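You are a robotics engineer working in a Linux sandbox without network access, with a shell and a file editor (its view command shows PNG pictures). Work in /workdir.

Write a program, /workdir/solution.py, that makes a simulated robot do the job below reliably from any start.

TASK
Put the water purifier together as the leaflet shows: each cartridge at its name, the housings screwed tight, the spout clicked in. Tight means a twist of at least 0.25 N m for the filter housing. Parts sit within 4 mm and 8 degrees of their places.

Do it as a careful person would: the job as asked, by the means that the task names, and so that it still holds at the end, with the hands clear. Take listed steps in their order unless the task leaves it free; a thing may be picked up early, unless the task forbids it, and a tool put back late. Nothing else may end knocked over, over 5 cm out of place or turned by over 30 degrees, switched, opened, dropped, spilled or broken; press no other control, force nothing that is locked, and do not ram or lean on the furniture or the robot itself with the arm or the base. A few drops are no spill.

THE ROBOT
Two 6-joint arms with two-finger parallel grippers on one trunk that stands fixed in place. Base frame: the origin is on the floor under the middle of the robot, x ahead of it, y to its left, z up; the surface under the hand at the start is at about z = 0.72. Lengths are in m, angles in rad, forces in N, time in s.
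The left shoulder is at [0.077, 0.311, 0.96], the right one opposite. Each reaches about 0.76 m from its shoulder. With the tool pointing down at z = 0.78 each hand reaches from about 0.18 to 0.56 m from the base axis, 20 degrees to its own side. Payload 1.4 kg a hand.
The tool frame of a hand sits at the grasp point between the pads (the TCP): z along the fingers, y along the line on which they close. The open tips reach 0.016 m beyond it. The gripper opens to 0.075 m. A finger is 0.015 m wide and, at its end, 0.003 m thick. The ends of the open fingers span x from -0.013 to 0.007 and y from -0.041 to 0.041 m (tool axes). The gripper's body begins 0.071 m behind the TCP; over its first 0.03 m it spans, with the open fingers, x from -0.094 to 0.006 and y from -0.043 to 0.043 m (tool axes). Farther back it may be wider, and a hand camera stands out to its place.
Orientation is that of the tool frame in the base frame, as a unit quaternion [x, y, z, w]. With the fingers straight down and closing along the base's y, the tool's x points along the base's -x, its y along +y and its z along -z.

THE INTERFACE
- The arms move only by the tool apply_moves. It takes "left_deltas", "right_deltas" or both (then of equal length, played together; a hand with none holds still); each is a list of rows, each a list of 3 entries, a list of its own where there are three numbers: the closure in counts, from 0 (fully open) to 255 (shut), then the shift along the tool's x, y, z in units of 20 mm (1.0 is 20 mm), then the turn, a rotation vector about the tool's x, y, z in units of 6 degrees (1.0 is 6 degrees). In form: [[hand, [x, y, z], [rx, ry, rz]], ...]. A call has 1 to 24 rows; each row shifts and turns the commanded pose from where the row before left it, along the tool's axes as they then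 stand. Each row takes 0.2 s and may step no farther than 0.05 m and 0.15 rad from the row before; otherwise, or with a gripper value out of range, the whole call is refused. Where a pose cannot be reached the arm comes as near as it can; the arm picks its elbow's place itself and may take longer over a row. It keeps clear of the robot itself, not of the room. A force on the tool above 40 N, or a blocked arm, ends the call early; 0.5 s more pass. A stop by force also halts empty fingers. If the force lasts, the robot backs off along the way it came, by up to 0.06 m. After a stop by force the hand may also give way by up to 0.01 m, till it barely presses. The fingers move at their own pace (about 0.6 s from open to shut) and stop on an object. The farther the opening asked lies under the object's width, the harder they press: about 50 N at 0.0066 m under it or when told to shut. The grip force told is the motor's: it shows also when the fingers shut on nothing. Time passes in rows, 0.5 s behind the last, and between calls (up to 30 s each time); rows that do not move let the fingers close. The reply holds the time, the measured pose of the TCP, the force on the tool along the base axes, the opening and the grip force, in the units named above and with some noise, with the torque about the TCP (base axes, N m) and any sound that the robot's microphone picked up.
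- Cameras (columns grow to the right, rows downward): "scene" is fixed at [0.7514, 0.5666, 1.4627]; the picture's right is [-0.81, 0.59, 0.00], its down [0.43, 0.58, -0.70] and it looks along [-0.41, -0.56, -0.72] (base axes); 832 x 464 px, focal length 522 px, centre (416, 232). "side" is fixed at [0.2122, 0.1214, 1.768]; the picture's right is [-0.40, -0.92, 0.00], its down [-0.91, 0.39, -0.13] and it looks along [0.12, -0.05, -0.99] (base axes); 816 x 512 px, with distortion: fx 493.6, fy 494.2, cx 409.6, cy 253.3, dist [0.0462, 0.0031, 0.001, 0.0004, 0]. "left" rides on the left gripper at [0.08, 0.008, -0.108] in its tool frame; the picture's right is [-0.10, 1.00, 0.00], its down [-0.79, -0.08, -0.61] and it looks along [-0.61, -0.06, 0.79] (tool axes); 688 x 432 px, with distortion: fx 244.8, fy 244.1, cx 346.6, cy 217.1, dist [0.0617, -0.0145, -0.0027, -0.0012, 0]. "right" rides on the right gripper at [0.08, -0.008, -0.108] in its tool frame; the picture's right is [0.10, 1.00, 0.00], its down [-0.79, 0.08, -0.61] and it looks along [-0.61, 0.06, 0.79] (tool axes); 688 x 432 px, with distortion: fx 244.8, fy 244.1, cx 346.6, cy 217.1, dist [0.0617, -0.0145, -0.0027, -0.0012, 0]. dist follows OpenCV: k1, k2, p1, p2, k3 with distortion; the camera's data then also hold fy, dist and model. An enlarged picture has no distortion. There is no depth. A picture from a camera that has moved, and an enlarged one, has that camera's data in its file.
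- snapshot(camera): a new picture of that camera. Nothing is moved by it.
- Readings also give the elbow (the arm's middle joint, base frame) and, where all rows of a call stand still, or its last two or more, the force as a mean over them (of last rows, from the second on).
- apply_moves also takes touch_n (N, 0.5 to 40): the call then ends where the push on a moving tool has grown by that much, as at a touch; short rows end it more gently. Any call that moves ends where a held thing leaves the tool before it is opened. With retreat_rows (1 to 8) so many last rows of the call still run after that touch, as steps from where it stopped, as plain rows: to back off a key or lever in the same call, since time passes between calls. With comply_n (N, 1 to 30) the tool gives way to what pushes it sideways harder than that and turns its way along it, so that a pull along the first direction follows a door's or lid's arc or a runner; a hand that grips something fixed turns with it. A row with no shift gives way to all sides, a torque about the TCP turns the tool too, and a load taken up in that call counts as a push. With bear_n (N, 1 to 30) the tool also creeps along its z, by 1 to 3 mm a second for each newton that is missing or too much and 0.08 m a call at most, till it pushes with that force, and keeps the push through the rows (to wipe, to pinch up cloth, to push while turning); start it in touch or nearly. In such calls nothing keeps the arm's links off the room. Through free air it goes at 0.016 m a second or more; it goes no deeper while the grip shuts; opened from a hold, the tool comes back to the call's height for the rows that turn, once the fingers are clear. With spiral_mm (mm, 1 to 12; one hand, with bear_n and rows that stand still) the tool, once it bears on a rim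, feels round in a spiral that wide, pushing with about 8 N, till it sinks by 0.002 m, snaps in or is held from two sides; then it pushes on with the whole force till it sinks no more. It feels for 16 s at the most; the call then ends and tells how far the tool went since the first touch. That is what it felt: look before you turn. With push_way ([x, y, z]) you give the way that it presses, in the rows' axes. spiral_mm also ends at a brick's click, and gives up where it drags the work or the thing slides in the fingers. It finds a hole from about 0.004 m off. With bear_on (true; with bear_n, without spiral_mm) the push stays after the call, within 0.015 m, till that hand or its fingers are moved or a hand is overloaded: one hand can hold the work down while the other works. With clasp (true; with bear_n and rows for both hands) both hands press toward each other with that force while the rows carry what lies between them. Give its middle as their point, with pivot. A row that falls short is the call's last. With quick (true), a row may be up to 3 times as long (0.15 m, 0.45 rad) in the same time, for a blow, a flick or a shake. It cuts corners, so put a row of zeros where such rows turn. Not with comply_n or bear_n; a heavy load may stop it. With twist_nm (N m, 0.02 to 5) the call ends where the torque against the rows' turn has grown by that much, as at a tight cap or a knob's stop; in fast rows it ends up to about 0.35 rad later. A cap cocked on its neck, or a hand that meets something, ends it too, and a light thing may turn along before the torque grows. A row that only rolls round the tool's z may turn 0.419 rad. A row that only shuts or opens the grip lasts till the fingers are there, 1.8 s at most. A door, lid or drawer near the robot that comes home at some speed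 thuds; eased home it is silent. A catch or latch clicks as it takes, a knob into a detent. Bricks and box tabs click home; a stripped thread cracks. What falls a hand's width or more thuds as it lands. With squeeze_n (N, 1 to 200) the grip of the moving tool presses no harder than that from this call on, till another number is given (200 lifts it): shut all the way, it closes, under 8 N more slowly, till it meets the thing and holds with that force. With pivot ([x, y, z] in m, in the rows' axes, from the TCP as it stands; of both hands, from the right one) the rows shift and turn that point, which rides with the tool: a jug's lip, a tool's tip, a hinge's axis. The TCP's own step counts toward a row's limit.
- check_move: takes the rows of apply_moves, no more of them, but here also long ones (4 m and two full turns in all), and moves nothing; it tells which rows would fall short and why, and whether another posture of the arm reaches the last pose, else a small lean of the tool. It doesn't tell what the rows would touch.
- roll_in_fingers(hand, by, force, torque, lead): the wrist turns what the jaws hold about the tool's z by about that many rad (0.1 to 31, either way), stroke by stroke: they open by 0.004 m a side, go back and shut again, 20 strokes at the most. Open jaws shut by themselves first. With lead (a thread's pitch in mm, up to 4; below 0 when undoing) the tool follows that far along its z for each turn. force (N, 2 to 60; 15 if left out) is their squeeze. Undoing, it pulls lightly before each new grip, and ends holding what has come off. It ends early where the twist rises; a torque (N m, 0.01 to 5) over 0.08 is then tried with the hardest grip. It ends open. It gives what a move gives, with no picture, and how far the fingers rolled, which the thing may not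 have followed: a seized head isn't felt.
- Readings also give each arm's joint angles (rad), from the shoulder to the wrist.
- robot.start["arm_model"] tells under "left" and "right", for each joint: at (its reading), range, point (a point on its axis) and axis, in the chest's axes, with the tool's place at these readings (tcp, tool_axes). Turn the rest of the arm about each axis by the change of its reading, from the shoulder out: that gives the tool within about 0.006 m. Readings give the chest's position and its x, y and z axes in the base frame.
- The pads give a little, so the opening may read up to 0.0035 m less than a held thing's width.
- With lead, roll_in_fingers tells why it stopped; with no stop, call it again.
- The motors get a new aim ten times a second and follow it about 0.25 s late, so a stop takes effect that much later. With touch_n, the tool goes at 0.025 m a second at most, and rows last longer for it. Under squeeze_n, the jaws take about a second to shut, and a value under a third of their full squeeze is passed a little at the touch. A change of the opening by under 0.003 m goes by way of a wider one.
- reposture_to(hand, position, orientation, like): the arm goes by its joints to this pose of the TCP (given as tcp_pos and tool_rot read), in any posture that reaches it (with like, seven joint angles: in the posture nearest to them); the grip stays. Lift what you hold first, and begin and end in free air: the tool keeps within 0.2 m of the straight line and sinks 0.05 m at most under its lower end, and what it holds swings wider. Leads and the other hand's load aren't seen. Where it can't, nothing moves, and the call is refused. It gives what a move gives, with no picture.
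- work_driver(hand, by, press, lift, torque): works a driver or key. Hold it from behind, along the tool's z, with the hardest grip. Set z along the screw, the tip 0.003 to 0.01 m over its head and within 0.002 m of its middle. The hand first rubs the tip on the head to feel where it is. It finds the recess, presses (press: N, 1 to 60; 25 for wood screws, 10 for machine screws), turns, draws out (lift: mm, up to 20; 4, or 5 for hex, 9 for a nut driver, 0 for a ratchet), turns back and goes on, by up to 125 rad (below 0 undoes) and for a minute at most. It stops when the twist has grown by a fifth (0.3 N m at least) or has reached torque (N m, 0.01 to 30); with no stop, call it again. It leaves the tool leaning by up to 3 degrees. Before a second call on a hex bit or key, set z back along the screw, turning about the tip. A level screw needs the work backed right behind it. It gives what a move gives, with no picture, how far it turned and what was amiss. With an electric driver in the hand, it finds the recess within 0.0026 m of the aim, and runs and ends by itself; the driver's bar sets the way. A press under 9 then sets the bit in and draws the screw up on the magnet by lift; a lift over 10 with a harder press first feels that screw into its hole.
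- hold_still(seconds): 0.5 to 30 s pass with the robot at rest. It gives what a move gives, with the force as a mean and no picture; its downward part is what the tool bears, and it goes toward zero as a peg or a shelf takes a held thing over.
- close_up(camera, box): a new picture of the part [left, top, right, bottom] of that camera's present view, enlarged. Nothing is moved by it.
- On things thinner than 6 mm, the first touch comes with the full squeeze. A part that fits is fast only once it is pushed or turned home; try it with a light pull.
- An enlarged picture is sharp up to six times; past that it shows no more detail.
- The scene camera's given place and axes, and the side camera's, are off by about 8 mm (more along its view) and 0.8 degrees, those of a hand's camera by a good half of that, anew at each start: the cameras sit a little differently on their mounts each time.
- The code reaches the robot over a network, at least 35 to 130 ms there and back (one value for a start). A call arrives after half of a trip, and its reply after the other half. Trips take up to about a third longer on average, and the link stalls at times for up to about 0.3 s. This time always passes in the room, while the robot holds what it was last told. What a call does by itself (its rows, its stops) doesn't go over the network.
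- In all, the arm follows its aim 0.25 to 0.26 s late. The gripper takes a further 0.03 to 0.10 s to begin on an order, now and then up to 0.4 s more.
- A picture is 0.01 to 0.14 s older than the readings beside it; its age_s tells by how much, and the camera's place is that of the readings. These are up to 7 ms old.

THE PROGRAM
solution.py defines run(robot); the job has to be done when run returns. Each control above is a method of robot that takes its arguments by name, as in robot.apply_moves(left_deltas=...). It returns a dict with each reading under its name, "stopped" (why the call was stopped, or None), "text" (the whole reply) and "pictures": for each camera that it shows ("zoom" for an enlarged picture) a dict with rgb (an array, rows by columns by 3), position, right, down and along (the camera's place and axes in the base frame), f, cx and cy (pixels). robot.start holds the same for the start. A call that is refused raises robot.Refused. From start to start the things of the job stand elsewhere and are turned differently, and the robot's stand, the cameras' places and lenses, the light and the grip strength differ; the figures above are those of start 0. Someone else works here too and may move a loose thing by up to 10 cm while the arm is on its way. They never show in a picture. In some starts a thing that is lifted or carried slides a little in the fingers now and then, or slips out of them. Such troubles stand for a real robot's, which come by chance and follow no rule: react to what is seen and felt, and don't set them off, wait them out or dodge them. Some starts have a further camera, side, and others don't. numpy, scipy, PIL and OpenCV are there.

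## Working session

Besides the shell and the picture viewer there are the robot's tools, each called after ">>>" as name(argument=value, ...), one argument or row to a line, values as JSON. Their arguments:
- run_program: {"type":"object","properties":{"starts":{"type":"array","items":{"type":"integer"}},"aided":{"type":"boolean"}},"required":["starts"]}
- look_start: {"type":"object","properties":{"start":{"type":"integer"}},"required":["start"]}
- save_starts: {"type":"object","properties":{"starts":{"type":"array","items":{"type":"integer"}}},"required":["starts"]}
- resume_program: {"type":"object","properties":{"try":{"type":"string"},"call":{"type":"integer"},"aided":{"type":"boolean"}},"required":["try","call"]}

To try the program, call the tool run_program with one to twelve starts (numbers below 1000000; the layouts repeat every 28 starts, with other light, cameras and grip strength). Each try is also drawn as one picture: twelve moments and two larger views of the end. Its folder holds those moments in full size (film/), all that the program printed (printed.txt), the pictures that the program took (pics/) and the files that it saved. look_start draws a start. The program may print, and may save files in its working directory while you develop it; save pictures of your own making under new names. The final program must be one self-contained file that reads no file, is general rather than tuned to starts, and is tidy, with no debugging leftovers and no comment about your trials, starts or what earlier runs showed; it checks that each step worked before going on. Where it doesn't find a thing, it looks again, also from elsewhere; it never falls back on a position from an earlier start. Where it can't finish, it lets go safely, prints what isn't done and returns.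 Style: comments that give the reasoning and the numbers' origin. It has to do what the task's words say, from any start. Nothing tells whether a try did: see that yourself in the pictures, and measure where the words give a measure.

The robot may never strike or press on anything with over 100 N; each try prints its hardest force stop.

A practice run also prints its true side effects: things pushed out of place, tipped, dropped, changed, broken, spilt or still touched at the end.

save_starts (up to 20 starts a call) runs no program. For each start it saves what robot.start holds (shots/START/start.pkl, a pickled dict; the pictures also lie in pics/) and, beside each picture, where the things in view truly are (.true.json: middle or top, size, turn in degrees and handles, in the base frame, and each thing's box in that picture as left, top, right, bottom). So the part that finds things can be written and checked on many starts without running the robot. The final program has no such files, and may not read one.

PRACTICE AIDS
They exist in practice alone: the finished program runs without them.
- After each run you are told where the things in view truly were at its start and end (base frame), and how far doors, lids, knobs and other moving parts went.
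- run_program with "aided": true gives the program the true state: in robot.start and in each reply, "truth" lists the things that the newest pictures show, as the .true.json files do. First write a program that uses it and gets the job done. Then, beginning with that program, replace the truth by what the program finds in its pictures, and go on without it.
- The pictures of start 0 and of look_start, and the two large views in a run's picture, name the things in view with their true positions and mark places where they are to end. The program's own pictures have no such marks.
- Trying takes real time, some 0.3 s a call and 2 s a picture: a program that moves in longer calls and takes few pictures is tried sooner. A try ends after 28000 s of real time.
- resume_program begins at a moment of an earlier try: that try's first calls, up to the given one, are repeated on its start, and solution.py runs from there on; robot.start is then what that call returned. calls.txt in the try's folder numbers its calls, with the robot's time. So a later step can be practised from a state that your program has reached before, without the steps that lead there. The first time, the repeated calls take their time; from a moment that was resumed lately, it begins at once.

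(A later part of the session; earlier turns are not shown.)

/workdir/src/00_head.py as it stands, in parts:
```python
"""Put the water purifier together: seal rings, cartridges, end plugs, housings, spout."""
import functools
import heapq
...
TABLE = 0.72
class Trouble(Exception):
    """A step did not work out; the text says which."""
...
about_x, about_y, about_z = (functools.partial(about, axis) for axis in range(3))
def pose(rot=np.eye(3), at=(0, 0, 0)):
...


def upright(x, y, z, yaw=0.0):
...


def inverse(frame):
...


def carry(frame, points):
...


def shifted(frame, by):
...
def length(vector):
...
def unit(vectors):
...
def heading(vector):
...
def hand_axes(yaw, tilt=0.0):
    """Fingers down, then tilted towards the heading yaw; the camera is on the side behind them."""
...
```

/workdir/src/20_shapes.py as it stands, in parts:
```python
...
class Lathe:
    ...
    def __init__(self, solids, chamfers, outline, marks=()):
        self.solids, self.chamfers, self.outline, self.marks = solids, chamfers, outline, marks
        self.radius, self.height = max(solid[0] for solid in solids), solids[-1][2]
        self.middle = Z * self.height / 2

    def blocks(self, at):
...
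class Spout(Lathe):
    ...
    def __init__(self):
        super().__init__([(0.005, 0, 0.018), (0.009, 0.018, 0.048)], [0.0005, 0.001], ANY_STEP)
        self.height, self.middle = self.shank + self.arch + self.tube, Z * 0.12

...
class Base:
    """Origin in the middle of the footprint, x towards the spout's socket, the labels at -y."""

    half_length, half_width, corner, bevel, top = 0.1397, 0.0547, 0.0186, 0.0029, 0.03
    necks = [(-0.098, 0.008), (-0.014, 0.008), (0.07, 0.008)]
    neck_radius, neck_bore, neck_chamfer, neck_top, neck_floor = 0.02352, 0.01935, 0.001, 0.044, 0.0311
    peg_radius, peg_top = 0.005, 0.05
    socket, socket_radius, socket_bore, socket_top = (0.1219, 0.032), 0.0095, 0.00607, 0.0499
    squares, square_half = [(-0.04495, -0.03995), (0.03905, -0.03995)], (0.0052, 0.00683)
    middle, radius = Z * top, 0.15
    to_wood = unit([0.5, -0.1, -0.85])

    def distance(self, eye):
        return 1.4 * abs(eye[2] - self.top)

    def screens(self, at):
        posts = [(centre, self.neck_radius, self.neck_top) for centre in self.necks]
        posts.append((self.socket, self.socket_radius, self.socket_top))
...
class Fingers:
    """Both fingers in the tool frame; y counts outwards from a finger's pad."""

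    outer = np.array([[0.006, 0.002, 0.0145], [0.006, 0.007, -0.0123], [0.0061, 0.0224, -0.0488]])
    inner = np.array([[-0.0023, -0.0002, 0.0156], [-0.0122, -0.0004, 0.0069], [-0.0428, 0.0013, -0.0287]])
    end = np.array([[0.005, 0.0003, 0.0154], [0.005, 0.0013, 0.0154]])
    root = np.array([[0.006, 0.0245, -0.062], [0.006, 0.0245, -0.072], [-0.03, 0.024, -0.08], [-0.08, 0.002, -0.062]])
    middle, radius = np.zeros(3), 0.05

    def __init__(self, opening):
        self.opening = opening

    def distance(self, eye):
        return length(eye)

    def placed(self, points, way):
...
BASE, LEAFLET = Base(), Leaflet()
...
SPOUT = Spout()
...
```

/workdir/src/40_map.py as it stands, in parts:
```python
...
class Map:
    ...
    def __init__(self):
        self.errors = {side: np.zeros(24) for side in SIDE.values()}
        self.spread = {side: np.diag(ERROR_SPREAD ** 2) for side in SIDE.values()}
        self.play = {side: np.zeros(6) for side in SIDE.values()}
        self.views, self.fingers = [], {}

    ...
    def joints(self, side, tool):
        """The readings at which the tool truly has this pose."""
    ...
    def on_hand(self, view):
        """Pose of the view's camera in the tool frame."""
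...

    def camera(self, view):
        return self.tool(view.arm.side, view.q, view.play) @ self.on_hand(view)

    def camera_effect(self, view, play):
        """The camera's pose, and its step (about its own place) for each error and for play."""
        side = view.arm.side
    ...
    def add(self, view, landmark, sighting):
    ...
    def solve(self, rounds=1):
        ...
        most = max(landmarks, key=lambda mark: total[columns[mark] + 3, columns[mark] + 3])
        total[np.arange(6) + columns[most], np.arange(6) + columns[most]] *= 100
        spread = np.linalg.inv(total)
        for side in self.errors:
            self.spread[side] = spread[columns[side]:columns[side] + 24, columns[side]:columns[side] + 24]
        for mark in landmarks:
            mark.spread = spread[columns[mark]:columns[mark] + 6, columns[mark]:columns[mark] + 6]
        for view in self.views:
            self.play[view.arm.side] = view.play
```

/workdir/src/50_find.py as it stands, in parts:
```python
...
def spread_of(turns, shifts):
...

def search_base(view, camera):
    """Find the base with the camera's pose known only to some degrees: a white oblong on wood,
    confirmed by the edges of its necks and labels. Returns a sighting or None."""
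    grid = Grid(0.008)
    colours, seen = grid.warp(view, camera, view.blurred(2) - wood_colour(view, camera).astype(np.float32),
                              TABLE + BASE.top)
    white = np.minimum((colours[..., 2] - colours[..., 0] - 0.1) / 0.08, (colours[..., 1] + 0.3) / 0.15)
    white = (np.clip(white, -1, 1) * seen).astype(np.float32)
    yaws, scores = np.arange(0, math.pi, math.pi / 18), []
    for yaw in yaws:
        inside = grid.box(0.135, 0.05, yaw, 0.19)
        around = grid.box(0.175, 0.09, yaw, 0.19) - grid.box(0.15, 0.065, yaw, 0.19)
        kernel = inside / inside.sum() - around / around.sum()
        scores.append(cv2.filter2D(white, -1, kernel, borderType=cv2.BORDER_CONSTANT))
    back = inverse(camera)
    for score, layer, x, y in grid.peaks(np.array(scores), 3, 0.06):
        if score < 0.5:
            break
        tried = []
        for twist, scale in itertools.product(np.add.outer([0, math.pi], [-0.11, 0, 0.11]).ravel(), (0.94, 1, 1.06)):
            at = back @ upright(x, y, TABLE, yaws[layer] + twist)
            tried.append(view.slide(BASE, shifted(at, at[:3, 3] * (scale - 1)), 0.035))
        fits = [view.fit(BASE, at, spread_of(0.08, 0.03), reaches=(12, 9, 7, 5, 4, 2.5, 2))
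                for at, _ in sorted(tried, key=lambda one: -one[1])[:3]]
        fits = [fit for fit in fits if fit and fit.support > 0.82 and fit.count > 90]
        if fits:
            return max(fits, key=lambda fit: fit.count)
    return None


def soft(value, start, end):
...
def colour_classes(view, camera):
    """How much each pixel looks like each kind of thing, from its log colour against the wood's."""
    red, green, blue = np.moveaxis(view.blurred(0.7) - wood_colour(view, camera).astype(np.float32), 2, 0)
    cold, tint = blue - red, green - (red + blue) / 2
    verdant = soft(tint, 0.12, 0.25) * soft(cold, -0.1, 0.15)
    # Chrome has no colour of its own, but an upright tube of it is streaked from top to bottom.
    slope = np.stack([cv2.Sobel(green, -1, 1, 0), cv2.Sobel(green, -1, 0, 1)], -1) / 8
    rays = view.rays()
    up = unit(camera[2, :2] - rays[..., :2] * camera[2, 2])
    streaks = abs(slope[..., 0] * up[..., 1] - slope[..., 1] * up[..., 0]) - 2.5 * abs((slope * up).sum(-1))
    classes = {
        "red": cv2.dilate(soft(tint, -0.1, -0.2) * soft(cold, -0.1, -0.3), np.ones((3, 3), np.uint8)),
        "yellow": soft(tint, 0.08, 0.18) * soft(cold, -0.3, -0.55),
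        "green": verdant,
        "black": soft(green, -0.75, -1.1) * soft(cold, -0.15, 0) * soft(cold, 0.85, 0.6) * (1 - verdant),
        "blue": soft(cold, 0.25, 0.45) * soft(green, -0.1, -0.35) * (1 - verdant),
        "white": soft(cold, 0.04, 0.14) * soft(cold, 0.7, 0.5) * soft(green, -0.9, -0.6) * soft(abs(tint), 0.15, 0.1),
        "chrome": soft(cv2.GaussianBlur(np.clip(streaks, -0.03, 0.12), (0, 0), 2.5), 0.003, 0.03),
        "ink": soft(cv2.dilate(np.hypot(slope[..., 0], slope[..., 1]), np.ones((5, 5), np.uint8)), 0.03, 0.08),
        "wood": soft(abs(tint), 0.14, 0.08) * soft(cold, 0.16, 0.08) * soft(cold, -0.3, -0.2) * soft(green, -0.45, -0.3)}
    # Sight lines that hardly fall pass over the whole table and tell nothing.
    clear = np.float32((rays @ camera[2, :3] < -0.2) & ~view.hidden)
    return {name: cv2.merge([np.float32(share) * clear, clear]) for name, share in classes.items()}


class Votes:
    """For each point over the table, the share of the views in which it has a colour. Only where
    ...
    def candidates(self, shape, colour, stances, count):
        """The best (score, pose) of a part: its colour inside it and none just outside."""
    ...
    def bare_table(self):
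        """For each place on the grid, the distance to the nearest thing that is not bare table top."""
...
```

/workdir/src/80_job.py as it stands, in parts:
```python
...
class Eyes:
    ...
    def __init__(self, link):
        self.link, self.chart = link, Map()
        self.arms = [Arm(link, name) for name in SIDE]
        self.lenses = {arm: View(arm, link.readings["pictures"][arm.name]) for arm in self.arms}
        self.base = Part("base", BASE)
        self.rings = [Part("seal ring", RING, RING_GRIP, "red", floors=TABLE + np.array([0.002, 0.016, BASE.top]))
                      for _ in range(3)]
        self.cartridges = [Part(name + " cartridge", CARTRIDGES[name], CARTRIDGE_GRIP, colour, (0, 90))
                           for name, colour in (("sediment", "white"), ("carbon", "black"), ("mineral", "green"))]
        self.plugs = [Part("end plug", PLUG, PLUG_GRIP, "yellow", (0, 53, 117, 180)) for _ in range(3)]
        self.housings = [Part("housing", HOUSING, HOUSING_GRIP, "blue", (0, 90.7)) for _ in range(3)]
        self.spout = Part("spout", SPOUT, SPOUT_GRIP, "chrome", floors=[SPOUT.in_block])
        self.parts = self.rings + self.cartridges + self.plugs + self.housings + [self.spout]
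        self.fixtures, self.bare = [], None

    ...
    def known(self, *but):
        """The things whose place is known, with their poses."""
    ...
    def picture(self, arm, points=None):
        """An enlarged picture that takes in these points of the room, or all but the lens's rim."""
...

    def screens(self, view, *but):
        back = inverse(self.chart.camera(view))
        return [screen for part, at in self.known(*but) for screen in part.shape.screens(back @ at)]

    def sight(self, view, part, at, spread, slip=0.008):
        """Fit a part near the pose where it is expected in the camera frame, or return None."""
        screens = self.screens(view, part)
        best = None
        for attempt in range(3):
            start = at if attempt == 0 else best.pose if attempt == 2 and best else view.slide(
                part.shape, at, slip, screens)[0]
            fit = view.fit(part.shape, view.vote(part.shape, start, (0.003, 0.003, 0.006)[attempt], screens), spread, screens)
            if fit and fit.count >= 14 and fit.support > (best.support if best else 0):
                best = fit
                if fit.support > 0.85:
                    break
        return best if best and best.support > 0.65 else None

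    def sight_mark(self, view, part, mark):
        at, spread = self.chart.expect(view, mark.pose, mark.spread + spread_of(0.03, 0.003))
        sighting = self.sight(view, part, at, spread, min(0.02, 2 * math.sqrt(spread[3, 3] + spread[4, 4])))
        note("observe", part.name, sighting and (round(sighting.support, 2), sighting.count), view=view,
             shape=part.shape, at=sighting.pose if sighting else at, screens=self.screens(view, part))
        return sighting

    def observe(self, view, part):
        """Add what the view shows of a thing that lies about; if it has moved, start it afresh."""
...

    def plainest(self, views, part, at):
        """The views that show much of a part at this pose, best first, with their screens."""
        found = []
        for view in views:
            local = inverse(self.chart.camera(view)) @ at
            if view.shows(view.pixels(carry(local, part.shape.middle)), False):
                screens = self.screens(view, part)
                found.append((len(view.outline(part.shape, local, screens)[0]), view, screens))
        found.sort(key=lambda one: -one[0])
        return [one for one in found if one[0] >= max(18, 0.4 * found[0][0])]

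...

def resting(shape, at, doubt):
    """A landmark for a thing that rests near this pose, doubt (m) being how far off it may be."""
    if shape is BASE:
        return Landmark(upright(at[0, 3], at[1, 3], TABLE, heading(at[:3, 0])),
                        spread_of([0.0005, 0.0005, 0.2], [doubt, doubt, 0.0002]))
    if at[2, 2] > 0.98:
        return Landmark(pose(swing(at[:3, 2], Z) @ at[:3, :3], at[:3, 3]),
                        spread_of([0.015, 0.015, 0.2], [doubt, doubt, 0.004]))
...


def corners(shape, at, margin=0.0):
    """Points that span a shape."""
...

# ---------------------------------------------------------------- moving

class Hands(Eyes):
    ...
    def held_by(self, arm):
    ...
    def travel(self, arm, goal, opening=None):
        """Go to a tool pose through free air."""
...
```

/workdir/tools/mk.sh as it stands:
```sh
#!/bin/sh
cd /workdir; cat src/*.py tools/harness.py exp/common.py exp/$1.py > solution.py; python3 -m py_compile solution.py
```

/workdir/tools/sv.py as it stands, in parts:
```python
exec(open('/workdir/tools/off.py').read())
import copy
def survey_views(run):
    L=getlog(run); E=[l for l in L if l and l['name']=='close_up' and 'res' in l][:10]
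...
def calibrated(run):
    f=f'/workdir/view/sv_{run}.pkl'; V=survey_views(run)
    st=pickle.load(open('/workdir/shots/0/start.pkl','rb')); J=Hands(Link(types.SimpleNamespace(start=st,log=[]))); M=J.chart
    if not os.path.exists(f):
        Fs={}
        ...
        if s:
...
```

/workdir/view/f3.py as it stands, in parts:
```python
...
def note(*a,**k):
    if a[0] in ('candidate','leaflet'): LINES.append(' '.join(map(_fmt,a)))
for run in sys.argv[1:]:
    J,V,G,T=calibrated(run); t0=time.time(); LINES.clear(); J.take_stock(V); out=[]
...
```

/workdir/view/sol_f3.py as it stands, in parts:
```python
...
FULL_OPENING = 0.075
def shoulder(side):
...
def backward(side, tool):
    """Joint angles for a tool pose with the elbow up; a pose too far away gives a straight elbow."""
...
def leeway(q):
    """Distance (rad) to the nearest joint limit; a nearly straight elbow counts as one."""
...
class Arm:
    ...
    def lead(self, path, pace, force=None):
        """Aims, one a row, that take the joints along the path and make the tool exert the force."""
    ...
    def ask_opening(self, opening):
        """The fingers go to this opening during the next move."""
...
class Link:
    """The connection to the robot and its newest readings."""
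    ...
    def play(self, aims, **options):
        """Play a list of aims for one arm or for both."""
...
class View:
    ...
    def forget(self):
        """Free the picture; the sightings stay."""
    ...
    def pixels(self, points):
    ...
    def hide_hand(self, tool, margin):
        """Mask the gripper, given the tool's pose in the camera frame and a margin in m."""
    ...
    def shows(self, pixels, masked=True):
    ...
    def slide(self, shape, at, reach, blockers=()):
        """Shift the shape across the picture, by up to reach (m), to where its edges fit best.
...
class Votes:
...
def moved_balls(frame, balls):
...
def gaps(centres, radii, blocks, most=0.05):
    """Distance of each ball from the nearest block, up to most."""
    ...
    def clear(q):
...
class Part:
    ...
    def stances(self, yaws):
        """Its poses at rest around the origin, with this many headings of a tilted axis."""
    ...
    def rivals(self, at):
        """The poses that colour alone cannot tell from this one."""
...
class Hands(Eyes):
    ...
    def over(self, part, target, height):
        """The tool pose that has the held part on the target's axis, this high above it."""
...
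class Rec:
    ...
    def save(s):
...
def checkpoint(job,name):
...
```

```bash
cd /workdir; export OMP_NUM_THREADS=1; python3 - <<'E'
s=open('src/80_job.py').read()
a=s.index('    def plainest(self'); b=s.index('def resting(')
s=s[:a].rstrip()+'\n\n\n'+s[b:]
a=s.index('# ---------------------------------------------------------------- moving')
eyes,hands=s[:a],s[a:]
eyes=eyes.replace('''    def screens(self, view, *but):
        back = inverse(self.chart.camera(view))
        return [screen for part, at in self.known(*but) for screen in part.shape.screens(back @ at)]
''','''    def screens(self, view, part, at):
        """What may hide a part that has this pose in the view's camera frame."""
        back, middle = inverse(self.chart.camera(view)), carry(at, part.shape.middle)
        found = []
        for where, solids, bore in (screen for other, there in self.known(part) for screen in other.shape.screens(back @ there)):
            (radius, bottom, _), top = solids[0], solids[-1][2]
            centre = carry(where, Z * (bottom + top) / 2)
            wide = math.hypot(radius, (top - bottom) / 2) / length(centre) + (part.shape.reach + 0.02) / length(middle)
            if length(unit(centre) - unit(middle)) < 1.2 * wide:
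                found.append((where, solids, bore))
        return found
''')
eyes=eyes.replace("screens = self.screens(view, part)","screens = self.screens(view, part, at)").replace("screens=self.screens(view, part)","screens=self.screens(view, part, at)")
open('src/80_eyes.py','w').write(eyes); open('src/82_hands.py','w').write(hands)
import os; os.remove('src/80_job.py')
s=open('src/20_shapes.py').read()
s=s.replace("        self.middle = Z * self.height / 2\n","        self.middle, self.reach = Z * self.height / 2, math.hypot(self.radius, self.height / 2)\n")
s=s.replace("self.height, self.middle = self.shank + self.arch + self.tube, Z * 0.12","self.height, self.middle, self.reach = self.shank + self.arch + self.tube, Z * 0.12, 0.12")
s=s.replace("middle, radius = Z * top, 0.15","middle, reach = Z * top, 0.15").replace("middle, radius = np.zeros(3), 0.05","middle = np.zeros(3)")
open('src/20_shapes.py','w').write(s)
s=open('src/40_map.py').read()
s=s.replace('''    def camera(self, view):
        return self.tool(view.arm.side, view.q, view.play) @ self.on_hand(view)
''','''    def camera(self, view):
        if view not in self.cameras:
            self.cameras[view] = self.tool(view.arm.side, view.q, view.play) @ self.on_hand(view)
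        return self.cameras[view]
''').replace("self.views, self.fingers = [], {}","self.views, self.fingers, self.cameras = [], {}, {}")
s=s.replace("            self.play[view.arm.side] = view.play\n","            self.play[view.arm.side] = view.play\n        self.cameras.clear()\n")
open('src/40_map.py','w').write(s)
s=open('src/50_find.py').read()
s=s.replace("def search_base(view, camera):","def search_base(view, camera, fitted=()):")
s=s.replace('''    confirmed by the edges of its necks and labels. Returns a sighting or None."""
''','''    confirmed by the edges of its necks and labels. Returns a sighting or None."""
    def screens(at):
        return [screen for part in fitted for screen in part.shape.screens(at @ part.seat)]

''')
s=s.replace("if score < 0.5:","if score < (0.3 if fitted else 0.5):")
s=s.replace("view.slide(BASE, shifted(at, at[:3, 3] * (scale - 1)), 0.035)","view.slide(BASE, shifted(at, at[:3, 3] * (scale - 1)), 0.035, screens(at))")
s=s.replace("view.fit(BASE, at, spread_of(0.08, 0.03), reaches=(12, 9, 7, 5, 4, 2.5, 2))","view.fit(BASE, at, spread_of(0.08, 0.03), screens(at), (12, 9, 7, 5, 4, 2.5, 2))")
s=s.replace('''        "wood": soft(abs(tint), 0.14, 0.08) * soft(cold, 0.16, 0.08) * soft(cold, -0.3, -0.2) * soft(green, -0.45, -0.3)}''','''        "wood": soft(abs(tint), 0.14, 0.08) * soft(cold, 0.3, 0.15) * soft(cold, -0.45, -0.3) * soft(green, -0.8, -0.6)}''')
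open('src/50_find.py','w').write(s)
open('src/84_survey.py','w').write('''

# ---------------------------------------------------------------- surveying the table

def lookout(side, bearing, out, yaw):
    """A tool pose above everything on the table: bearing (degrees outwards) and distance from the
    shoulder, and the hand's yaw. Far out the arm keeps this height only with the hand tilted."""
    swung = about_z(math.radians(bearing) * side)
    rot = swung @ about_y(-np.interp(out, [0.2, 0.3, 0.42], [0.05, 0.1, 0.26])) @ hand_axes(math.radians(yaw) * side)
    return pose(rot, shoulder(side) + swung @ [out, 0, 0.05])


PARKED = (25, 0.27, 0)
TOUR = np.array([(50, 0.33, -45), (0, 0.22, 0), (-5, 0.4, -65), (-40, 0.27, 0), (-35, 0.42, 70)])
LOOKOUTS = list(itertools.product(range(-60, 61, 15), (0.2, 0.27, 0.34, 0.41), range(-80, 81, 20)))


class Survey(Hands):
    """Finds the base and the parts by looking from above with both hands."""

    def park(self, arm):
        goal = lookout(arm.side, *PARKED)
        if length((self.tool(arm) - goal)[:3, 3]) > 0.06:
            self.travel(arm, goal, None if self.held_by(arm) else FULL_OPENING)

    def tour(self):
        """Pictures from six lookouts of each hand; every tour takes somewhat different ones."""
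        stops = list(TOUR + np.array([8, -0.015, 12]) * (0, 1, -1)[self.tours % 3])
        views = []
        # The hands go opposite ways round, so that they never meet in the middle.
        for pair in zip(stops + [PARKED], stops[::-1] + [PARKED]):
            aims = {}
            for arm, stop in zip(self.arms, pair):
                # At the outset a hand may be low, with nothing known of what stands near it.
                path = [] if self.tours or views else [arm.q - [0, 0.17, 0, -0.1, 0, 0]]
                arm.ask_opening(FULL_OPENING)
                aims[arm] = arm.lead(path + [backward(arm.side, lookout(arm.side, *stop))], 0.04)
            self.link.play({arm: own + own[-1:] * 2 for arm, own in aims.items()})
            views += [self.picture(arm) for arm in self.arms]
        self.tours += 1
        return views

    def peer(self, part, at, earlier):
        """An enlarged picture of a place, from the lookout that is nearest and most unlike the earlier views."""
        middle = carry(at, part.shape.middle)
        sights = [unit(middle - self.chart.camera(view)[:3, 3]) for view in earlier]
        choices = []
        for arm in self.arms:
            lens, tools = self.lenses[arm], np.array([lookout(arm.side, *stop) for stop in LOOKOUTS])
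            cameras = tools @ self.chart.on_hand(lens)
            local = carry(inverse(cameras), corners(part.shape, at))
            # The fingers fill the lower half of the picture.
            outside = np.maximum(abs(lens.pixels(local) / lens.size - [0.5, 0.26]) - [0.33, 0.2], 0).sum(2).mean(1)
            sight = middle - cameras[:, :3, 3]
            unlike = np.min([np.full(len(tools), 0.7)] + [np.linalg.norm(unit(sight) - old, axis=1) for old in sights], 0)
            costs = np.linalg.norm(sight, axis=1) - 0.3 * unlike + 3 * outside
            costs[leeway(self.chart.joints(arm.side, tools)) < 0.1] = np.inf
            choices.append((costs.min(), arm, tools[costs.argmin()]))
        _, arm, tool = min(choices, key=lambda choice: choice[0])
        self.make_room(arm)
        self.travel(arm, tool)
        return self.picture(arm, corners(part.shape, at, 0.03))

    def make_room(self, arm):
        for other in self.arms:
            if other is not arm:
                self.park(other)

    def find_fingers(self, views):
        """The fingers show where each camera sits on its hand; in the mean of a tour only they are sharp."""
        for arm in self.arms:
            own = [view for view in views if view.arm is arm]
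            mean, shape = copy.copy(own[0]), Fingers(own[0].opening)
            mean.image, mean.blurs = np.mean([view.image for view in own], 0), {}
            sighting = mean.fit(shape, mean.slide(shape, inverse(mean.mount), 0.012)[0], spread_of(0.005, 0.008))
            if sighting is None:
                raise Trouble("a hand camera does not show its fingers")
            self.chart.fingers[arm.side] = (own[0], sighting)
            for view in own:
                view.hide_hand(sighting.pose, 0.0015)

    def find_base(self, views):
        """Look for the base where it was, and else everywhere. Returns whether it was seen."""
        fitted = [part for part in self.parts if part.seat is not None]
        seen = self.base.mark and sum(self.observe(view, self.base) for view in views) > len(views) // 4
        if not seen:
            found = [(view, search_base(view, self.chart.camera(view), fitted)) for view in views]
            found = [(view, sighting, self.chart.camera(view) @ sighting.pose) for view, sighting in found if sighting]
            if not found:
                return False
            # A view of one end alone can get the base the wrong way round; the fullest one decides.
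            best = max(found, key=lambda one: one[1].count)[2]
            self.base.mark = resting(BASE, best, 1)
            for view, sighting, at in found:
                if at[:3, 0] @ best[:3, 0] > 0.9 and length((at - best)[:3, 3]) < 0.12:
                    self.chart.add(view, self.base.mark, sighting)
        self.chart.solve(3)
        return True

    def plainest(self, views, part, at, most):
        """The views that show a part at this pose largest, with a weight and the screens of each."""
        found = []
        for view in views:
            local = inverse(self.chart.camera(view)) @ at
            points = carry(local, part.shape.balls()[:, :3])
            found.append((view.shows(view.pixels(points)).mean() ** 2 * view.f / max(points[:, 2].mean(), 0.05), view, local))
        found.sort(key=lambda one: -one[0])
        return [(weight, view, self.screens(view, part, local)) for weight, view, local in found[:most] if weight > 300]

    def agreement(self, shown, part, at):
        """How well the part's outline meets edges in these views, from -1 to 1."""
        scores = [weight * view.slide(part.shape, inverse(self.chart.camera(view)) @ at, 0.007, screens)[1]
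                  for weight, view, screens in shown]
        return sum(scores) / (sum(weight for weight, *_ in shown) + 200)

    def vacant(self, part, at):
        balls = moved_balls(at, part.shape.balls())
        blocks = self.fixtures + [one for other, where in self.known(part) for one in other.shape.blocks(where)]
        return gaps(balls[:, :3], balls[:, 3], blocks).min() > -0.012

    def examine(self, views, part, poses):
        """Of these poses, the one that the views bear out best: the share of its outline that was
        found, a landmark for it, and the sightings."""
        shown = self.plainest(views, part, poses[0], 5)
        poses = sorted(poses, key=lambda at: -self.agreement(shown[:3], part, at))[:3]
        tried = []
        for at in poses:
            mark = resting(part.shape, at, 0.006)
            fits = [(weight, view, self.sight_mark(view, part, mark)) for weight, view, _ in shown]
            share = sum(weight * fit.support for weight, _, fit in fits if fit) / (sum(one[0] for one in shown) + 1)
            tried.append((share, mark, [(view, fit) for _, view, fit in fits if fit]))
            if share > 0.85:
                break
        note("examine", part.name, [(one[0], len(one[2])) for one in tried], len(shown), carry(poses[0], part.shape.middle), poses[0][:3, 2])
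        return max(tried, key=lambda one: one[0])

    def confirm(self, views, part, places):
        """Check a place by its edges, with closer looks while there is doubt."""
        at, close = places[0][1], []
        poses = part.rivals(at)
        poses += [other for _, other in places[1:4] if length((other - at)[:3, 3]) < 0.1 and abs(other[2, 2] - at[2, 2]) > 0.5]
        while True:
            share, mark, fits = self.examine(views + close, part, poses)
            # Chrome mirrors its surroundings, and from afar other things pass for the spout.
            enough = len(close) == 2 or len(fits) > 2 - len(close) and (close or part.shape is not SPOUT)
            if enough and share > (0.75, 0.7, 0.5)[len(close)]:
                part.mark = mark
                for view, fit in fits:
                    self.chart.add(view, mark, fit)
                return
            if len(close) == 2 or close and not any(view in close for view, _ in fits) and share < 0.3:
                return
            close.append(self.peer(part, mark.pose, close + [view for view, _ in fits[:2]]))

    def locate(self, views, votes, alike):
        """Find parts of one kind: colour says where they may be, edges confirm it."""
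        kind = alike[0]
        places = [(score, at) for score, at in votes.candidates(kind.shape, kind.colour, kind.stances(24), 40)
                  if score > 0.25 and self.vacant(kind, at)]
        places = [(score + self.agreement(self.plainest(views, kind, at, 3), kind, at), at)
                  for score, at in places if score > 0.6 * places[0][0]]
        places.sort(key=lambda place: -place[0])
        for _ in range(len(alike) + 3):
            part = next((part for part in alike if not part.mark), None)
            places = [place for place in places if part and place[0] > 0.6 and self.vacant(part, place[1])]
            if not places:
                break
            note("candidate", part.name, [place[0] for place in places[:4]])
            self.confirm(views, part, places)
            places = places[1:]
        self.chart.solve(2)

    def missing(self):
        return [part for part in self.parts if self.where(part) is None]

    def take_stock(self, views):
        """Find the leaflet, the parts that are missing and the bare table in these views."""
        # Each kind that is found improves the calibration for the fainter ones after it.
        for colours in (("red", "green", "black", "blue"), ("yellow", "white", "chrome")):
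            votes = Votes(views, [self.chart.camera(view) for view in views])
            facing = [upright(0, 0, TABLE, yaw) for yaw in np.radians(np.arange(-120, -59, 3))]
            [(score, at)] = votes.candidates(LEAFLET, "ink", facing, 1)
            note("leaflet", score, at[:3, 3], heading(at[:3, 0]))
            self.fixtures = LEAFLET.blocks(at) if score > 0.5 else self.fixtures
            for colour in colours:
                alike = [part for part in self.missing() if part.colour == colour]
                if alike:
                    self.locate(views, votes, alike)
        self.bare = votes.bare_table()

    def survey(self):
        """Find the base and all that lies about; with something missing, look again from elsewhere."""
        views = []
        for attempt in range(3):
            for arm in self.arms:
                if self.tours:
                    self.park(arm)
            fresh = self.tour()
            views += fresh
            if not self.chart.fingers:
                self.find_fingers(fresh)
            if not attempt:
                for part in self.parts:
                    part.mark = None
            if self.find_base(fresh):
                self.take_stock(views)
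                if not self.missing():
                    break
        for view in views:
            view.forget()
        if not self.base.mark:
            raise Trouble("the base is not to be seen")
''')
s=open('src/80_eyes.py').read()
s=s.replace("self.fixtures, self.bare = [], None","self.fixtures, self.bare, self.tours = [], None, 0")
open('src/80_eyes.py','w').write(s)
s=open('src/00_head.py').read()
s=s.replace("import functools","import copy\nimport functools")
open('src/00_head.py','w').write(s)
E
cat > exp/s2.py <<'E'
def run(robot):
    robot=Rec(robot); J=Survey(Link(robot))
    try:
        J.survey()
        for p in [J.base]+J.parts:
            if p.mark: note('FOUND',p.name,carry(p.mark.pose,p.shape.middle),p.mark.pose[:3,2],heading(p.mark.pose[:3,0]))
        print('missing',[p.name for p in J.missing()])
        checkpoint(J,'survey'); np.save('bare.npy',J.bare)
    finally: robot.save()
E
sed -i 's/J=Hands(Link(types/J=Survey(Link(types/' tools/sv.py
sed -i "s/if a\[0\] in ('candidate','leaflet')/if a[0] in ('candidate','leaflet','examine','PEER')/" view/f3.py
sed -i 's/^for run in sys.argv\[1:\]:/def _peer(s,part,at,e): note("PEER"); return copy.copy(V[0])\nSurvey.peer=_peer\nfor run in sys.argv[1:]:/' view/f3.py
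(python3 view/f3.py 011_start{0,2,4} > view/o1.txt 2>&1 &  python3 view/f3.py 011_start{6,7,10} > view/o2.txt 2>&1; wait); cat view/o1.txt view/o2.txt; cat view/f3_011_start2.txt; grep -c PEER view/f3_011_start{0,2,4,6,7,10}.txt
```

```text
011_start0 18s seal:1/0/0 seal:1/0/0 seal:1/0/1 sedi:1/0/0 carb:1/0/0 mine:1/0/0 end :1/0/0 end :0/0/0 end :0/0/0 hous:0/-1/0 hous:1/-2/0 hous:0/0/0 spou:4/-1/0 yaw-9
011_start2 40s seal:1/0/0 seal:1/0/0 seal:1/0/0 sedi:2/0/0 carb:2/0/0 mine:2/0/0 end :2/-1/57!! end :1/-1/0 end :1/-1/0 hous:0/0/0 hous:1/0/0 hous:2/-1/1 spou:1/-2/0 yaw0
011_start4 38s seal:0/1/0 seal:1/0/1 seal:0/0/1 sedi:1/0/0 carb:1/0/0 mine:0/2/0 end :0/1/0 end :0/-1/0 end :MISSING hous:0/-1/0 hous:0/0/0 hous:0/0/0 spou:1/0/0 yaw0
011_start6 23s seal:1/0/0 seal:0/-1/0 seal:1/1/0 sedi:3/1/0 carb:7/5/0 mine:3/1/0 end :0/-1/0 end :3/2/0 end :4/3/0 hous:2/0/0 hous:3/1/0 hous:4/0/0 spou:8/-2/0 yaw12
011_start7 25s seal:1/0/1 seal:1/0/1 seal:2/1/0 sedi:2/0/0 carb:2/-1/0 mine:1/1/0 end :1/1/0 end :0/1/0 end :1/-2/0 hous:2/0/0 hous:2/0/0 hous:2/0/0 spou:4/2/0 yaw7
011_start10 39s seal:0/0/0 seal:0/0/0 seal:0/0/0 sedi:1/-1/0 carb:1/-1/0 mine:2/-2/3 end :0/-1/0 end :0/0/0 end :MISSING hous:0/0/0 hous:1/0/0 hous:2/0/0 spou:1/-1/0 yaw0
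leaflet 0.6912 [ 0.692 -0.02   0.72 ] -1.518
candidate seal ring (1.788 1.774 1.763)
examine seal ring ((0.9383 5)) 5 [0.5   0.168 0.738] [0. 0. 1.]
candidate seal ring (1.774 1.763)
examine seal ring ((0.9409 5)) 5 [0.408 0.168 0.738] [0. 0. 1.]
candidate seal ring (1.763)
examine seal ring ((0.9132 5)) 5 [0.588 0.176 0.738] [0. 0. 1.]
candidate mineral cartridge (1.577 0.7839)
examine mineral cartridge ((0.7939 4) (0 0)) 4 [0.308 0.304 0.774] [0. 0. 1.]
candidate carbon cartridge (1.209 0.9149 0.7802)
examine carbon cartridge ((0.7875 3) (0.5754 2) (0.2259 1)) 3 [0.52  0.404 0.742] [-0.131  0.991  0.   ]
candidate housing (1.493 1.477 0.8833 0.8259)
examine housing ((0.8537 5)) 5 [ 0.344 -0.236  0.79 ] [0. 0. 1.]
candidate housing (1.477 0.8833 0.8259 0.7778)
examine housing ((0.869 5)) 5 [ 0.452 -0.164  0.79 ] [0. 0. 1.]
candidate housing (0.8833 0.8259 0.7778 0.6846)
examine housing ((0 0) (0.3584 1) (0 0)) 2 [ 0.636 -0.4    0.75 ] [-0.966  0.259 -0.012]
PEER
examine housing ((0 0) (0.3584 1) (0 0)) 2 [ 0.636 -0.4    0.75 ] [-0.966  0.259 -0.012]
PEER
examine housing ((0 0) (0.3584 1) (0 0)) 2 [ 0.636 -0.4    0.75 ] [-0.966  0.259 -0.012]
candidate housing (0.8259 0.7778 0.6846)
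examine housing ((0.3726 1) (0.3691 1) (0.4404 1)) 2 [ 0.676 -0.408  0.75 ] [-0.991  0.131 -0.012]
PEER
examine housing ((0.3726 1) (0.3691 1) (0.4404 1)) 2 [ 0.676 -0.408  0.75 ] [-0.991  0.131 -0.012]
PEER
examine housing ((0.3726 1) (0.3691 1) (0.4404 1)) 2 [ 0.676 -0.408  0.75 ] [-0.991  0.131 -0.012]
candidate housing (0.7778 0.6846)
examine housing ((0.3449 1) (0.4169 1) (0 0)) 2 [ 0.62  -0.432  0.75 ] [-0.5    0.866 -0.012]
PEER
examine housing ((0.3449 1) (0.4169 1) (0 0)) 2 [ 0.62  -0.432  0.75 ] [-0.5    0.866 -0.012]
PEER
examine housing ((0.3449 1) (0.4169 1) (0 0)) 2 [ 0.62  -0.432  0.75 ] [-0.5    0.866 -0.012]
candidate housing (0.6846)
examine housing ((0.9063 2)) 2 [ 0.6   -0.384  0.79 ] [0. 0. 1.]
PEER
examine housing ((0.9063 2)) 2 [ 0.6   -0.384  0.79 ] [0. 0. 1.]
leaflet 0.6967 [ 0.688 -0.02   0.72 ] -1.518
candidate end plug (1.694 1.676 1.287 1.077)
examine end plug ((0.7331 4) (0.6166 3) (0.8166 5)) 5 [0.352 0.252 0.738] [0. 0. 1.]
candidate end plug (1.676 1.287 1.077 1.06)
examine end plug ((0.9667 5)) 5 [0.604 0.068 0.738] [0. 0. 1.]
candidate end plug (1.287 1.077 1.06 1.014)
examine end plug ((0.6171 3) (0.584 3) (0.5488 3)) 5 [ 0.576 -0.036  0.738] [0. 0. 1.]
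PEER
examine end plug ((0.6171 3) (0.584 3) (0.5488 3)) 5 [ 0.576 -0.036  0.738] [0. 0. 1.]
PEER
examine end plug ((0.6171 3) (0.584 3) (0.5488 3)) 5 [ 0.576 -0.036  0.738] [0. 0. 1.]
candidate sediment cartridge (1.287 1.146 1.137 1.114)
examine sediment cartridge ((0.6146 4)) 5 [0.428 0.308 0.774] [0. 0. 1.]
PEER
examine sediment cartridge ((0.6206 4)) 5 [0.428 0.308 0.774] [0. 0. 1.]
PEER
examine sediment cartridge ((0.6206 4)) 5 [0.428 0.308 0.774] [0. 0. 1.]
candidate spout (1.148 1.143 1.14 1.115)
examine spout ((0.8298 2) (0.7796 2) (0.7379 2)) 2 [ 0.408 -0.468  0.853] [0. 0. 1.]
PEER
examine spout ((0.8298 2) (0.7796 2) (0.7379 2)) 2 [ 0.408 -0.468  0.853] [0. 0. 1.]
view/f3_011_start0.txt:1
view/f3_011_start2.txt:12
view/f3_011_start4.txt:7
view/f3_011_start6.txt:4
view/f3_011_start7.txt:6
view/f3_011_start10.txt:8
```

```bash
cd /workdir; export OMP_NUM_THREADS=1; python3 - <<'E'
s=open('src/84_survey.py').read()
s=s.replace("inverse(self.chart.camera(view)) @ at, 0.007, screens)","inverse(self.chart.camera(view)) @ at, 0.012, screens)")
s=s.replace("        return max(tried, key=lambda one: one[0])\n","        # Most parts stand, so it takes clear evidence to believe that one has tipped over.\n        return max(tried, key=lambda one: one[0] + 0.1 * (one[1].pose[2, 2] > 0.98))\n")
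open('src/84_survey.py','w').write(s)
E
tools/mk.sh s2
```

```text
(no output)
```

>>> run_program(
  starts=[29,30,31,32,34,35,36,37,38,39,40,41],
  aided=true,
)

```text
start 29: the simulator could not run this start; take another

start 30: the program ran to its end; ended at 388 s after 103 calls; force stops 0; side effects: none; picture: runs/025_start30/film.png
truly, at the start (base frame, m): purifier base middle [0.397, 0.007, 0.745], turned 171.0 degrees; seal ring middle [0.416, 0.167, 0.738], turned -87.0 degrees; sediment cartridge middle [0.431, 0.314, 0.778], turned 100.0 degrees; end plug middle [0.616, 0.066, 0.733], turned -156.0 degrees; seal ring middle [0.506, 0.172, 0.738], turned -87.0 degrees; carbon cartridge middle [0.53, 0.41, 0.737], turned 89.0 degrees; end plug middle [0.585, -0.037, 0.733], turned 176.0 degrees; seal ring middle [0.596, 0.177, 0.738], turned -87.0 degrees; mineral cartridge middle [0.316, 0.308, 0.77], turned -180.0 degrees; end plug middle [0.357, 0.25, 0.733], turned -67.0 degrees; filter housing middle [0.353, -0.241, 0.786], turned -175.0 degrees; filter housing middle [0.456, -0.163, 0.786], turned 38.0 degrees; filter housing middle [0.612, -0.398, 0.794], turned 23.0 degrees; purifier spout middle [0.387, -0.46, 0.834], turned -106.0 degrees; cartridge board middle [0.503, 0.236, 0.731], turned -87.0 degrees; housing board middle [0.495, -0.439, 0.736], turned -106.0 degrees
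truly, at the end (base frame, m): purifier base middle [0.397, 0.007, 0.745], turned 171.0 degrees; seal ring middle [0.416, 0.167, 0.738], turned -87.0 degrees; sediment cartridge middle [0.431, 0.314, 0.778], turned 100.0 degrees; end plug middle [0.616, 0.066, 0.733], turned -156.0 degrees; seal ring middle [0.506, 0.172, 0.738], turned -87.0 degrees; carbon cartridge middle [0.53, 0.41, 0.737], turned 89.0 degrees; end plug middle [0.585, -0.037, 0.733], turned 176.0 degrees; seal ring middle [0.596, 0.177, 0.738], turned -87.0 degrees; mineral cartridge middle [0.316, 0.308, 0.77], turned -180.0 degrees; end plug middle [0.357, 0.25, 0.733], turned -67.0 degrees; filter housing middle [0.353, -0.241, 0.786], turned -175.0 degrees; filter housing middle [0.456, -0.163, 0.786], turned 38.0 degrees; filter housing middle [0.612, -0.398, 0.794], turned 23.0 degrees; purifier spout middle [0.387, -0.46, 0.834], turned -106.0 degrees; cartridge board middle [0.503, 0.236, 0.731], turned -87.0 degrees; housing board middle [0.495, -0.439, 0.736], turned -106.0 degrees
missing ['carbon cartridge']

start 31: the simulator could not run this start; take another

start 32: the simulator could not run this start; take another

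start 34: the simulator could not run this start; take another

start 35: the program ran to its end; ended at 214 s after 57 calls; force stops 0; side effects: none; picture: runs/025_start35/film.png
truly, at the start (base frame, m): purifier base middle [0.405, -0.059, 0.745], turned -94.0 degrees; seal ring middle [0.287, 0.155, 0.738], turned -90.0 degrees; sediment cartridge middle [0.345, 0.377, 0.77], turned -95.0 degrees; end plug middle [0.251, -0.056, 0.733], turned -115.0 degrees; seal ring middle [0.375, 0.156, 0.738], turned -90.0 degrees; carbon cartridge middle [0.502, 0.309, 0.778], turned 40.0 degrees; end plug middle [0.208, 0.014, 0.732], turned 129.0 degrees; seal ring middle [0.465, 0.156, 0.738], turned -90.0 degrees; mineral cartridge middle [0.221, 0.074, 0.738], turned 82.0 degrees; end plug middle [0.383, 0.254, 0.741], turned 70.0 degrees; filter housing middle [0.269, -0.331, 0.794], turned -134.0 degrees; filter housing middle [0.392, -0.302, 0.794], turned 141.0 degrees; filter housing middle [0.5, -0.373, 0.794], turned 89.0 degrees; purifier spout middle [0.297, -0.448, 0.834], turned -84.0 degrees; housing board middle [0.389, -0.387, 0.736], turned -84.0 degrees; cartridge board middle [0.375, 0.22, 0.731], turned -90.0 degrees
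truly, at the end (base frame, m): purifier base middle [0.405, -0.059, 0.745], turned -94.0 degrees; seal ring middle [0.287, 0.155, 0.738], turned -90.0 degrees; sediment cartridge middle [0.345, 0.377, 0.77], turned -95.0 degrees; end plug middle [0.251, -0.056, 0.733], turned -115.0 degrees; seal ring middle [0.375, 0.156, 0.738], turned -90.0 degrees; carbon cartridge middle [0.502, 0.309, 0.778], turned 40.0 degrees; end plug middle [0.208, 0.014, 0.732], turned 129.0 degrees; seal ring middle [0.465, 0.156, 0.738], turned -90.0 degrees; mineral cartridge middle [0.221, 0.074, 0.738], turned 82.0 degrees; end plug middle [0.383, 0.254, 0.741], turned 70.0 degrees; filter housing middle [0.269, -0.331, 0.794], turned -134.0 degrees; filter housing middle [0.392, -0.302, 0.794], turned 141.0 degrees; filter housing middle [0.5, -0.373, 0.794], turned 89.0 degrees; purifier spout middle [0.297, -0.448, 0.834], turned -84.0 degrees; side rail middle [0.39, 0.511, 0.742], turned 0.0 degrees; housing board middle [0.389, -0.387, 0.736], turned -84.0 degrees
missing []

start 36: the simulator could not run this start; take another

start 37: the simulator could not run this start; take another

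start 38: the program ran to its end; ended at 105 s after 29 calls; force stops 0; side effects: none; picture: runs/025_start38/film.png
truly, at the start (base frame, m): purifier base middle [0.379, 0.083, 0.745], turned -34.0 degrees; seal ring middle [0.335, 0.306, 0.738], turned -90.0 degrees; sediment cartridge middle [0.451, 0.455, 0.778], turned -132.0 degrees; end plug middle [0.568, 0.381, 0.733], turned -98.0 degrees; seal ring middle [0.425, 0.306, 0.738], turned -90.0 degrees; carbon cartridge middle [0.513, 0.514, 0.77], turned 88.0 degrees; end plug middle [0.237, 0.25, 0.733], turned 53.0 degrees; seal ring middle [0.515, 0.306, 0.738], turned -90.0 degrees; mineral cartridge middle [0.221, 0.421, 0.737], turned 85.0 degrees; end plug middle [0.605, 0.319, 0.733], turned -3.0 degrees; filter housing middle [0.276, -0.076, 0.746], turned -179.0 degrees; filter housing middle [0.414, -0.292, 0.794], turned 18.0 degrees; filter housing middle [0.57, -0.13, 0.746], turned -5.0 degrees; purifier spout middle [0.273, -0.305, 0.834], turned -102.0 degrees; housing board middle [0.379, -0.275, 0.736], turned -101.0 degrees; post cap middle [0.305, 0.782, 0.737], turned -90.0 degrees
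truly, at the end (base frame, m): purifier base middle [0.379, 0.083, 0.745], turned -34.0 degrees; seal ring middle [0.335, 0.306, 0.738], turned -90.0 degrees; sediment cartridge middle [0.451, 0.455, 0.778], turned -132.0 degrees; end plug middle [0.568, 0.381, 0.733], turned -98.0 degrees; seal ring middle [0.425, 0.306, 0.738], turned -90.0 degrees; carbon cartridge middle [0.513, 0.514, 0.77], turned 88.0 degrees; end plug middle [0.237, 0.25, 0.733], turned 53.0 degrees; seal ring middle [0.515, 0.306, 0.738], turned -90.0 degrees; mineral cartridge middle [0.221, 0.421, 0.737], turned 85.0 degrees; end plug middle [0.605, 0.319, 0.733], turned -3.0 degrees; filter housing middle [0.276, -0.076, 0.746], turned -179.0 degrees; filter housing middle [0.414, -0.292, 0.794], turned 18.0 degrees; filter housing middle [0.57, -0.13, 0.746], turned -5.0 degrees; purifier spout middle [0.273, -0.305, 0.834], turned -102.0 degrees; housing board middle [0.379, -0.275, 0.736], turned -101.0 degrees; cartridge board middle [0.425, 0.37, 0.731], turned -90.0 degrees
missing []

start 39: the program did not end by itself; ended at 24 s after 18 calls; force stops 0; side effects: none; picture: runs/025_start39/film.png
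truly, at the start (base frame, m): purifier base middle [0.417, -0.14, 0.745], turned -103.0 degrees; seal ring middle [0.273, 0.086, 0.738], turned -87.0 degrees; sediment cartridge middle [0.541, 0.323, 0.77], turned 155.0 degrees; end plug middle [0.266, -0.121, 0.733], turned -67.0 degrees; seal ring middle [0.363, 0.09, 0.738], turned -87.0 degrees; carbon cartridge middle [0.59, 0.189, 0.77], turned 169.0 degrees; end plug middle [0.199, -0.031, 0.733], turned -62.0 degrees; seal ring middle [0.453, 0.095, 0.738], turned -87.0 degrees; mineral cartridge middle [0.31, 0.3, 0.77], turned -85.0 degrees; end plug middle [0.211, 0.111, 0.733], turned -1.0 degrees; filter housing middle [0.216, -0.289, 0.786], turned -97.0 degrees; filter housing middle [0.371, -0.383, 0.794], turned -26.0 degrees; filter housing middle [0.396, -0.477, 0.794], turned 39.0 degrees; purifier spout middle [0.273, -0.497, 0.834], turned -92.0 degrees; cartridge board middle [0.36, 0.154, 0.731], turned -87.0 degrees; housing board middle [0.373, -0.45, 0.736], turned -92.0 degrees
truly, at the end (base frame, m): purifier base middle [0.417, -0.14, 0.745], turned -103.0 degrees; seal ring middle [0.273, 0.086, 0.738], turned -87.0 degrees; sediment cartridge middle [0.541, 0.323, 0.77], turned 155.0 degrees; end plug middle [0.266, -0.121, 0.733], turned -67.0 degrees; seal ring middle [0.363, 0.09, 0.738], turned -87.0 degrees; carbon cartridge middle [0.59, 0.189, 0.77], turned 169.0 degrees; end plug middle [0.199, -0.031, 0.733], turned -62.0 degrees; seal ring middle [0.453, 0.095, 0.738], turned -87.0 degrees; mineral cartridge middle [0.31, 0.3, 0.77], turned -85.0 degrees; end plug middle [0.211, 0.111, 0.733], turned -1.0 degrees; filter housing middle [0.216, -0.289, 0.786], turned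 -97.0 degrees; filter housing middle [0.371, -0.383, 0.794], turned -26.0 degrees; filter housing middle [0.396, -0.477, 0.794], turned 39.0 degrees; purifier spout middle [0.273, -0.497, 0.834], turned -92.0 degrees; side rail middle [0.39, 0.461, 0.742], turned 0.0 degrees; housing board middle [0.373, -0.45, 0.736], turned -92.0 degrees

start 40: the program ran to its end; ended at 485 s after 98 calls; force stops 0; side effects: none; picture: runs/025_start40/film.png
truly, at the start (base frame, m): purifier base middle [0.52, -0.121, 0.745], turned -98.0 degrees; seal ring middle [0.357, 0.12, 0.738], turned -93.0 degrees; sediment cartridge middle [0.531, 0.352, 0.738], turned -91.0 degrees; end plug middle [0.377, -0.011, 0.733], turned -82.0 degrees; seal ring middle [0.447, 0.115, 0.738], turned -93.0 degrees; carbon cartridge middle [0.569, 0.261, 0.778], turned -102.0 degrees; end plug middle [0.634, 0.152, 0.733], turned -119.0 degrees; seal ring middle [0.536, 0.11, 0.738], turned -93.0 degrees; mineral cartridge middle [0.332, 0.35, 0.77], turned -170.0 degrees; end plug middle [0.394, 0.295, 0.733], turned 10.0 degrees; filter housing middle [0.364, -0.208, 0.746], turned 173.0 degrees; filter housing middle [0.408, -0.436, 0.794], turned 170.0 degrees; filter housing middle [0.654, -0.439, 0.747], turned 65.0 degrees; purifier spout middle [0.315, -0.434, 0.834], turned -114.0 degrees; post cap middle [0.355, 0.632, 0.737], turned -90.0 degrees; side rail middle [0.49, 0.511, 0.742], turned 0.0 degrees
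truly, at the end (base frame, m): purifier base middle [0.52, -0.121, 0.745], turned -98.0 degrees; seal ring middle [0.357, 0.12, 0.738], turned -93.0 degrees; sediment cartridge middle [0.531, 0.352, 0.738], turned -91.0 degrees; end plug middle [0.377, -0.011, 0.733], turned -82.0 degrees; seal ring middle [0.447, 0.115, 0.738], turned -93.0 degrees; carbon cartridge middle [0.569, 0.261, 0.778], turned -102.0 degrees; end plug middle [0.634, 0.152, 0.733], turned -119.0 degrees; seal ring middle [0.536, 0.11, 0.738], turned -93.0 degrees; mineral cartridge middle [0.332, 0.35, 0.77], turned -170.0 degrees; end plug middle [0.394, 0.295, 0.733], turned 10.0 degrees; filter housing middle [0.364, -0.208, 0.746], turned 173.0 degrees; filter housing middle [0.408, -0.436, 0.794], turned 170.0 degrees; filter housing middle [0.654, -0.439, 0.747], turned 65.0 degrees; purifier spout middle [0.315, -0.434, 0.834], turned -114.0 degrees; housing board middle [0.425, -0.428, 0.736], turned -114.0 degrees; side rail middle [0.49, 0.511, 0.742], turned 0.0 degrees
missing []

start 41: the simulator could not run this start; take another
```

```bash
cd /workdir; free -m; nproc; cat /sys/fs/cgroup/memory.max /sys/fs/cgroup/memory.peak /sys/fs/cgroup/memory.events 2>/dev/null; ls runs | tail -13; cat runs/025_start39/printed.txt | tail; ls runs/025_start39 runs/025_start30 | head -30; tail -3 runs/025_start*/notes.txt; df -h /workdir | tail -1
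```

```text
               total        used        free      shared  buff/cache   available
Mem:            3987         345        3668          13         194        3642
Swap:              0           0           0
2
024_start7
025_start29
025_start30
025_start31
025_start32
025_start34
025_start35
025_start36
025_start37
025_start38
025_start39
025_start40
025_start41
runs/025_start30:
bare.npy
calls.txt
ck_survey.pkl
film
film.png
fit_0018.jpg
fit_0020.jpg
fit_0022.jpg
fit_0024.jpg
fit_0027.jpg
fit_0029.jpg
fit_0032.jpg
fit_0034.jpg
fit_0037.jpg
fit_0040.jpg
fit_0043.jpg
fit_0062.jpg
fit_0064.jpg
fit_0067.jpg
fit_0069.jpg
fit_0072.jpg
fit_0091.jpg
fit_0093.jpg
fit_0096.jpg
fit_0099.jpg
fit_0101.jpg
fit_0103.jpg
fits.pkl
log.pkl
/dev/vda        252G  2.7G   79G   4% /tail: option used in invalid context -- 3
```

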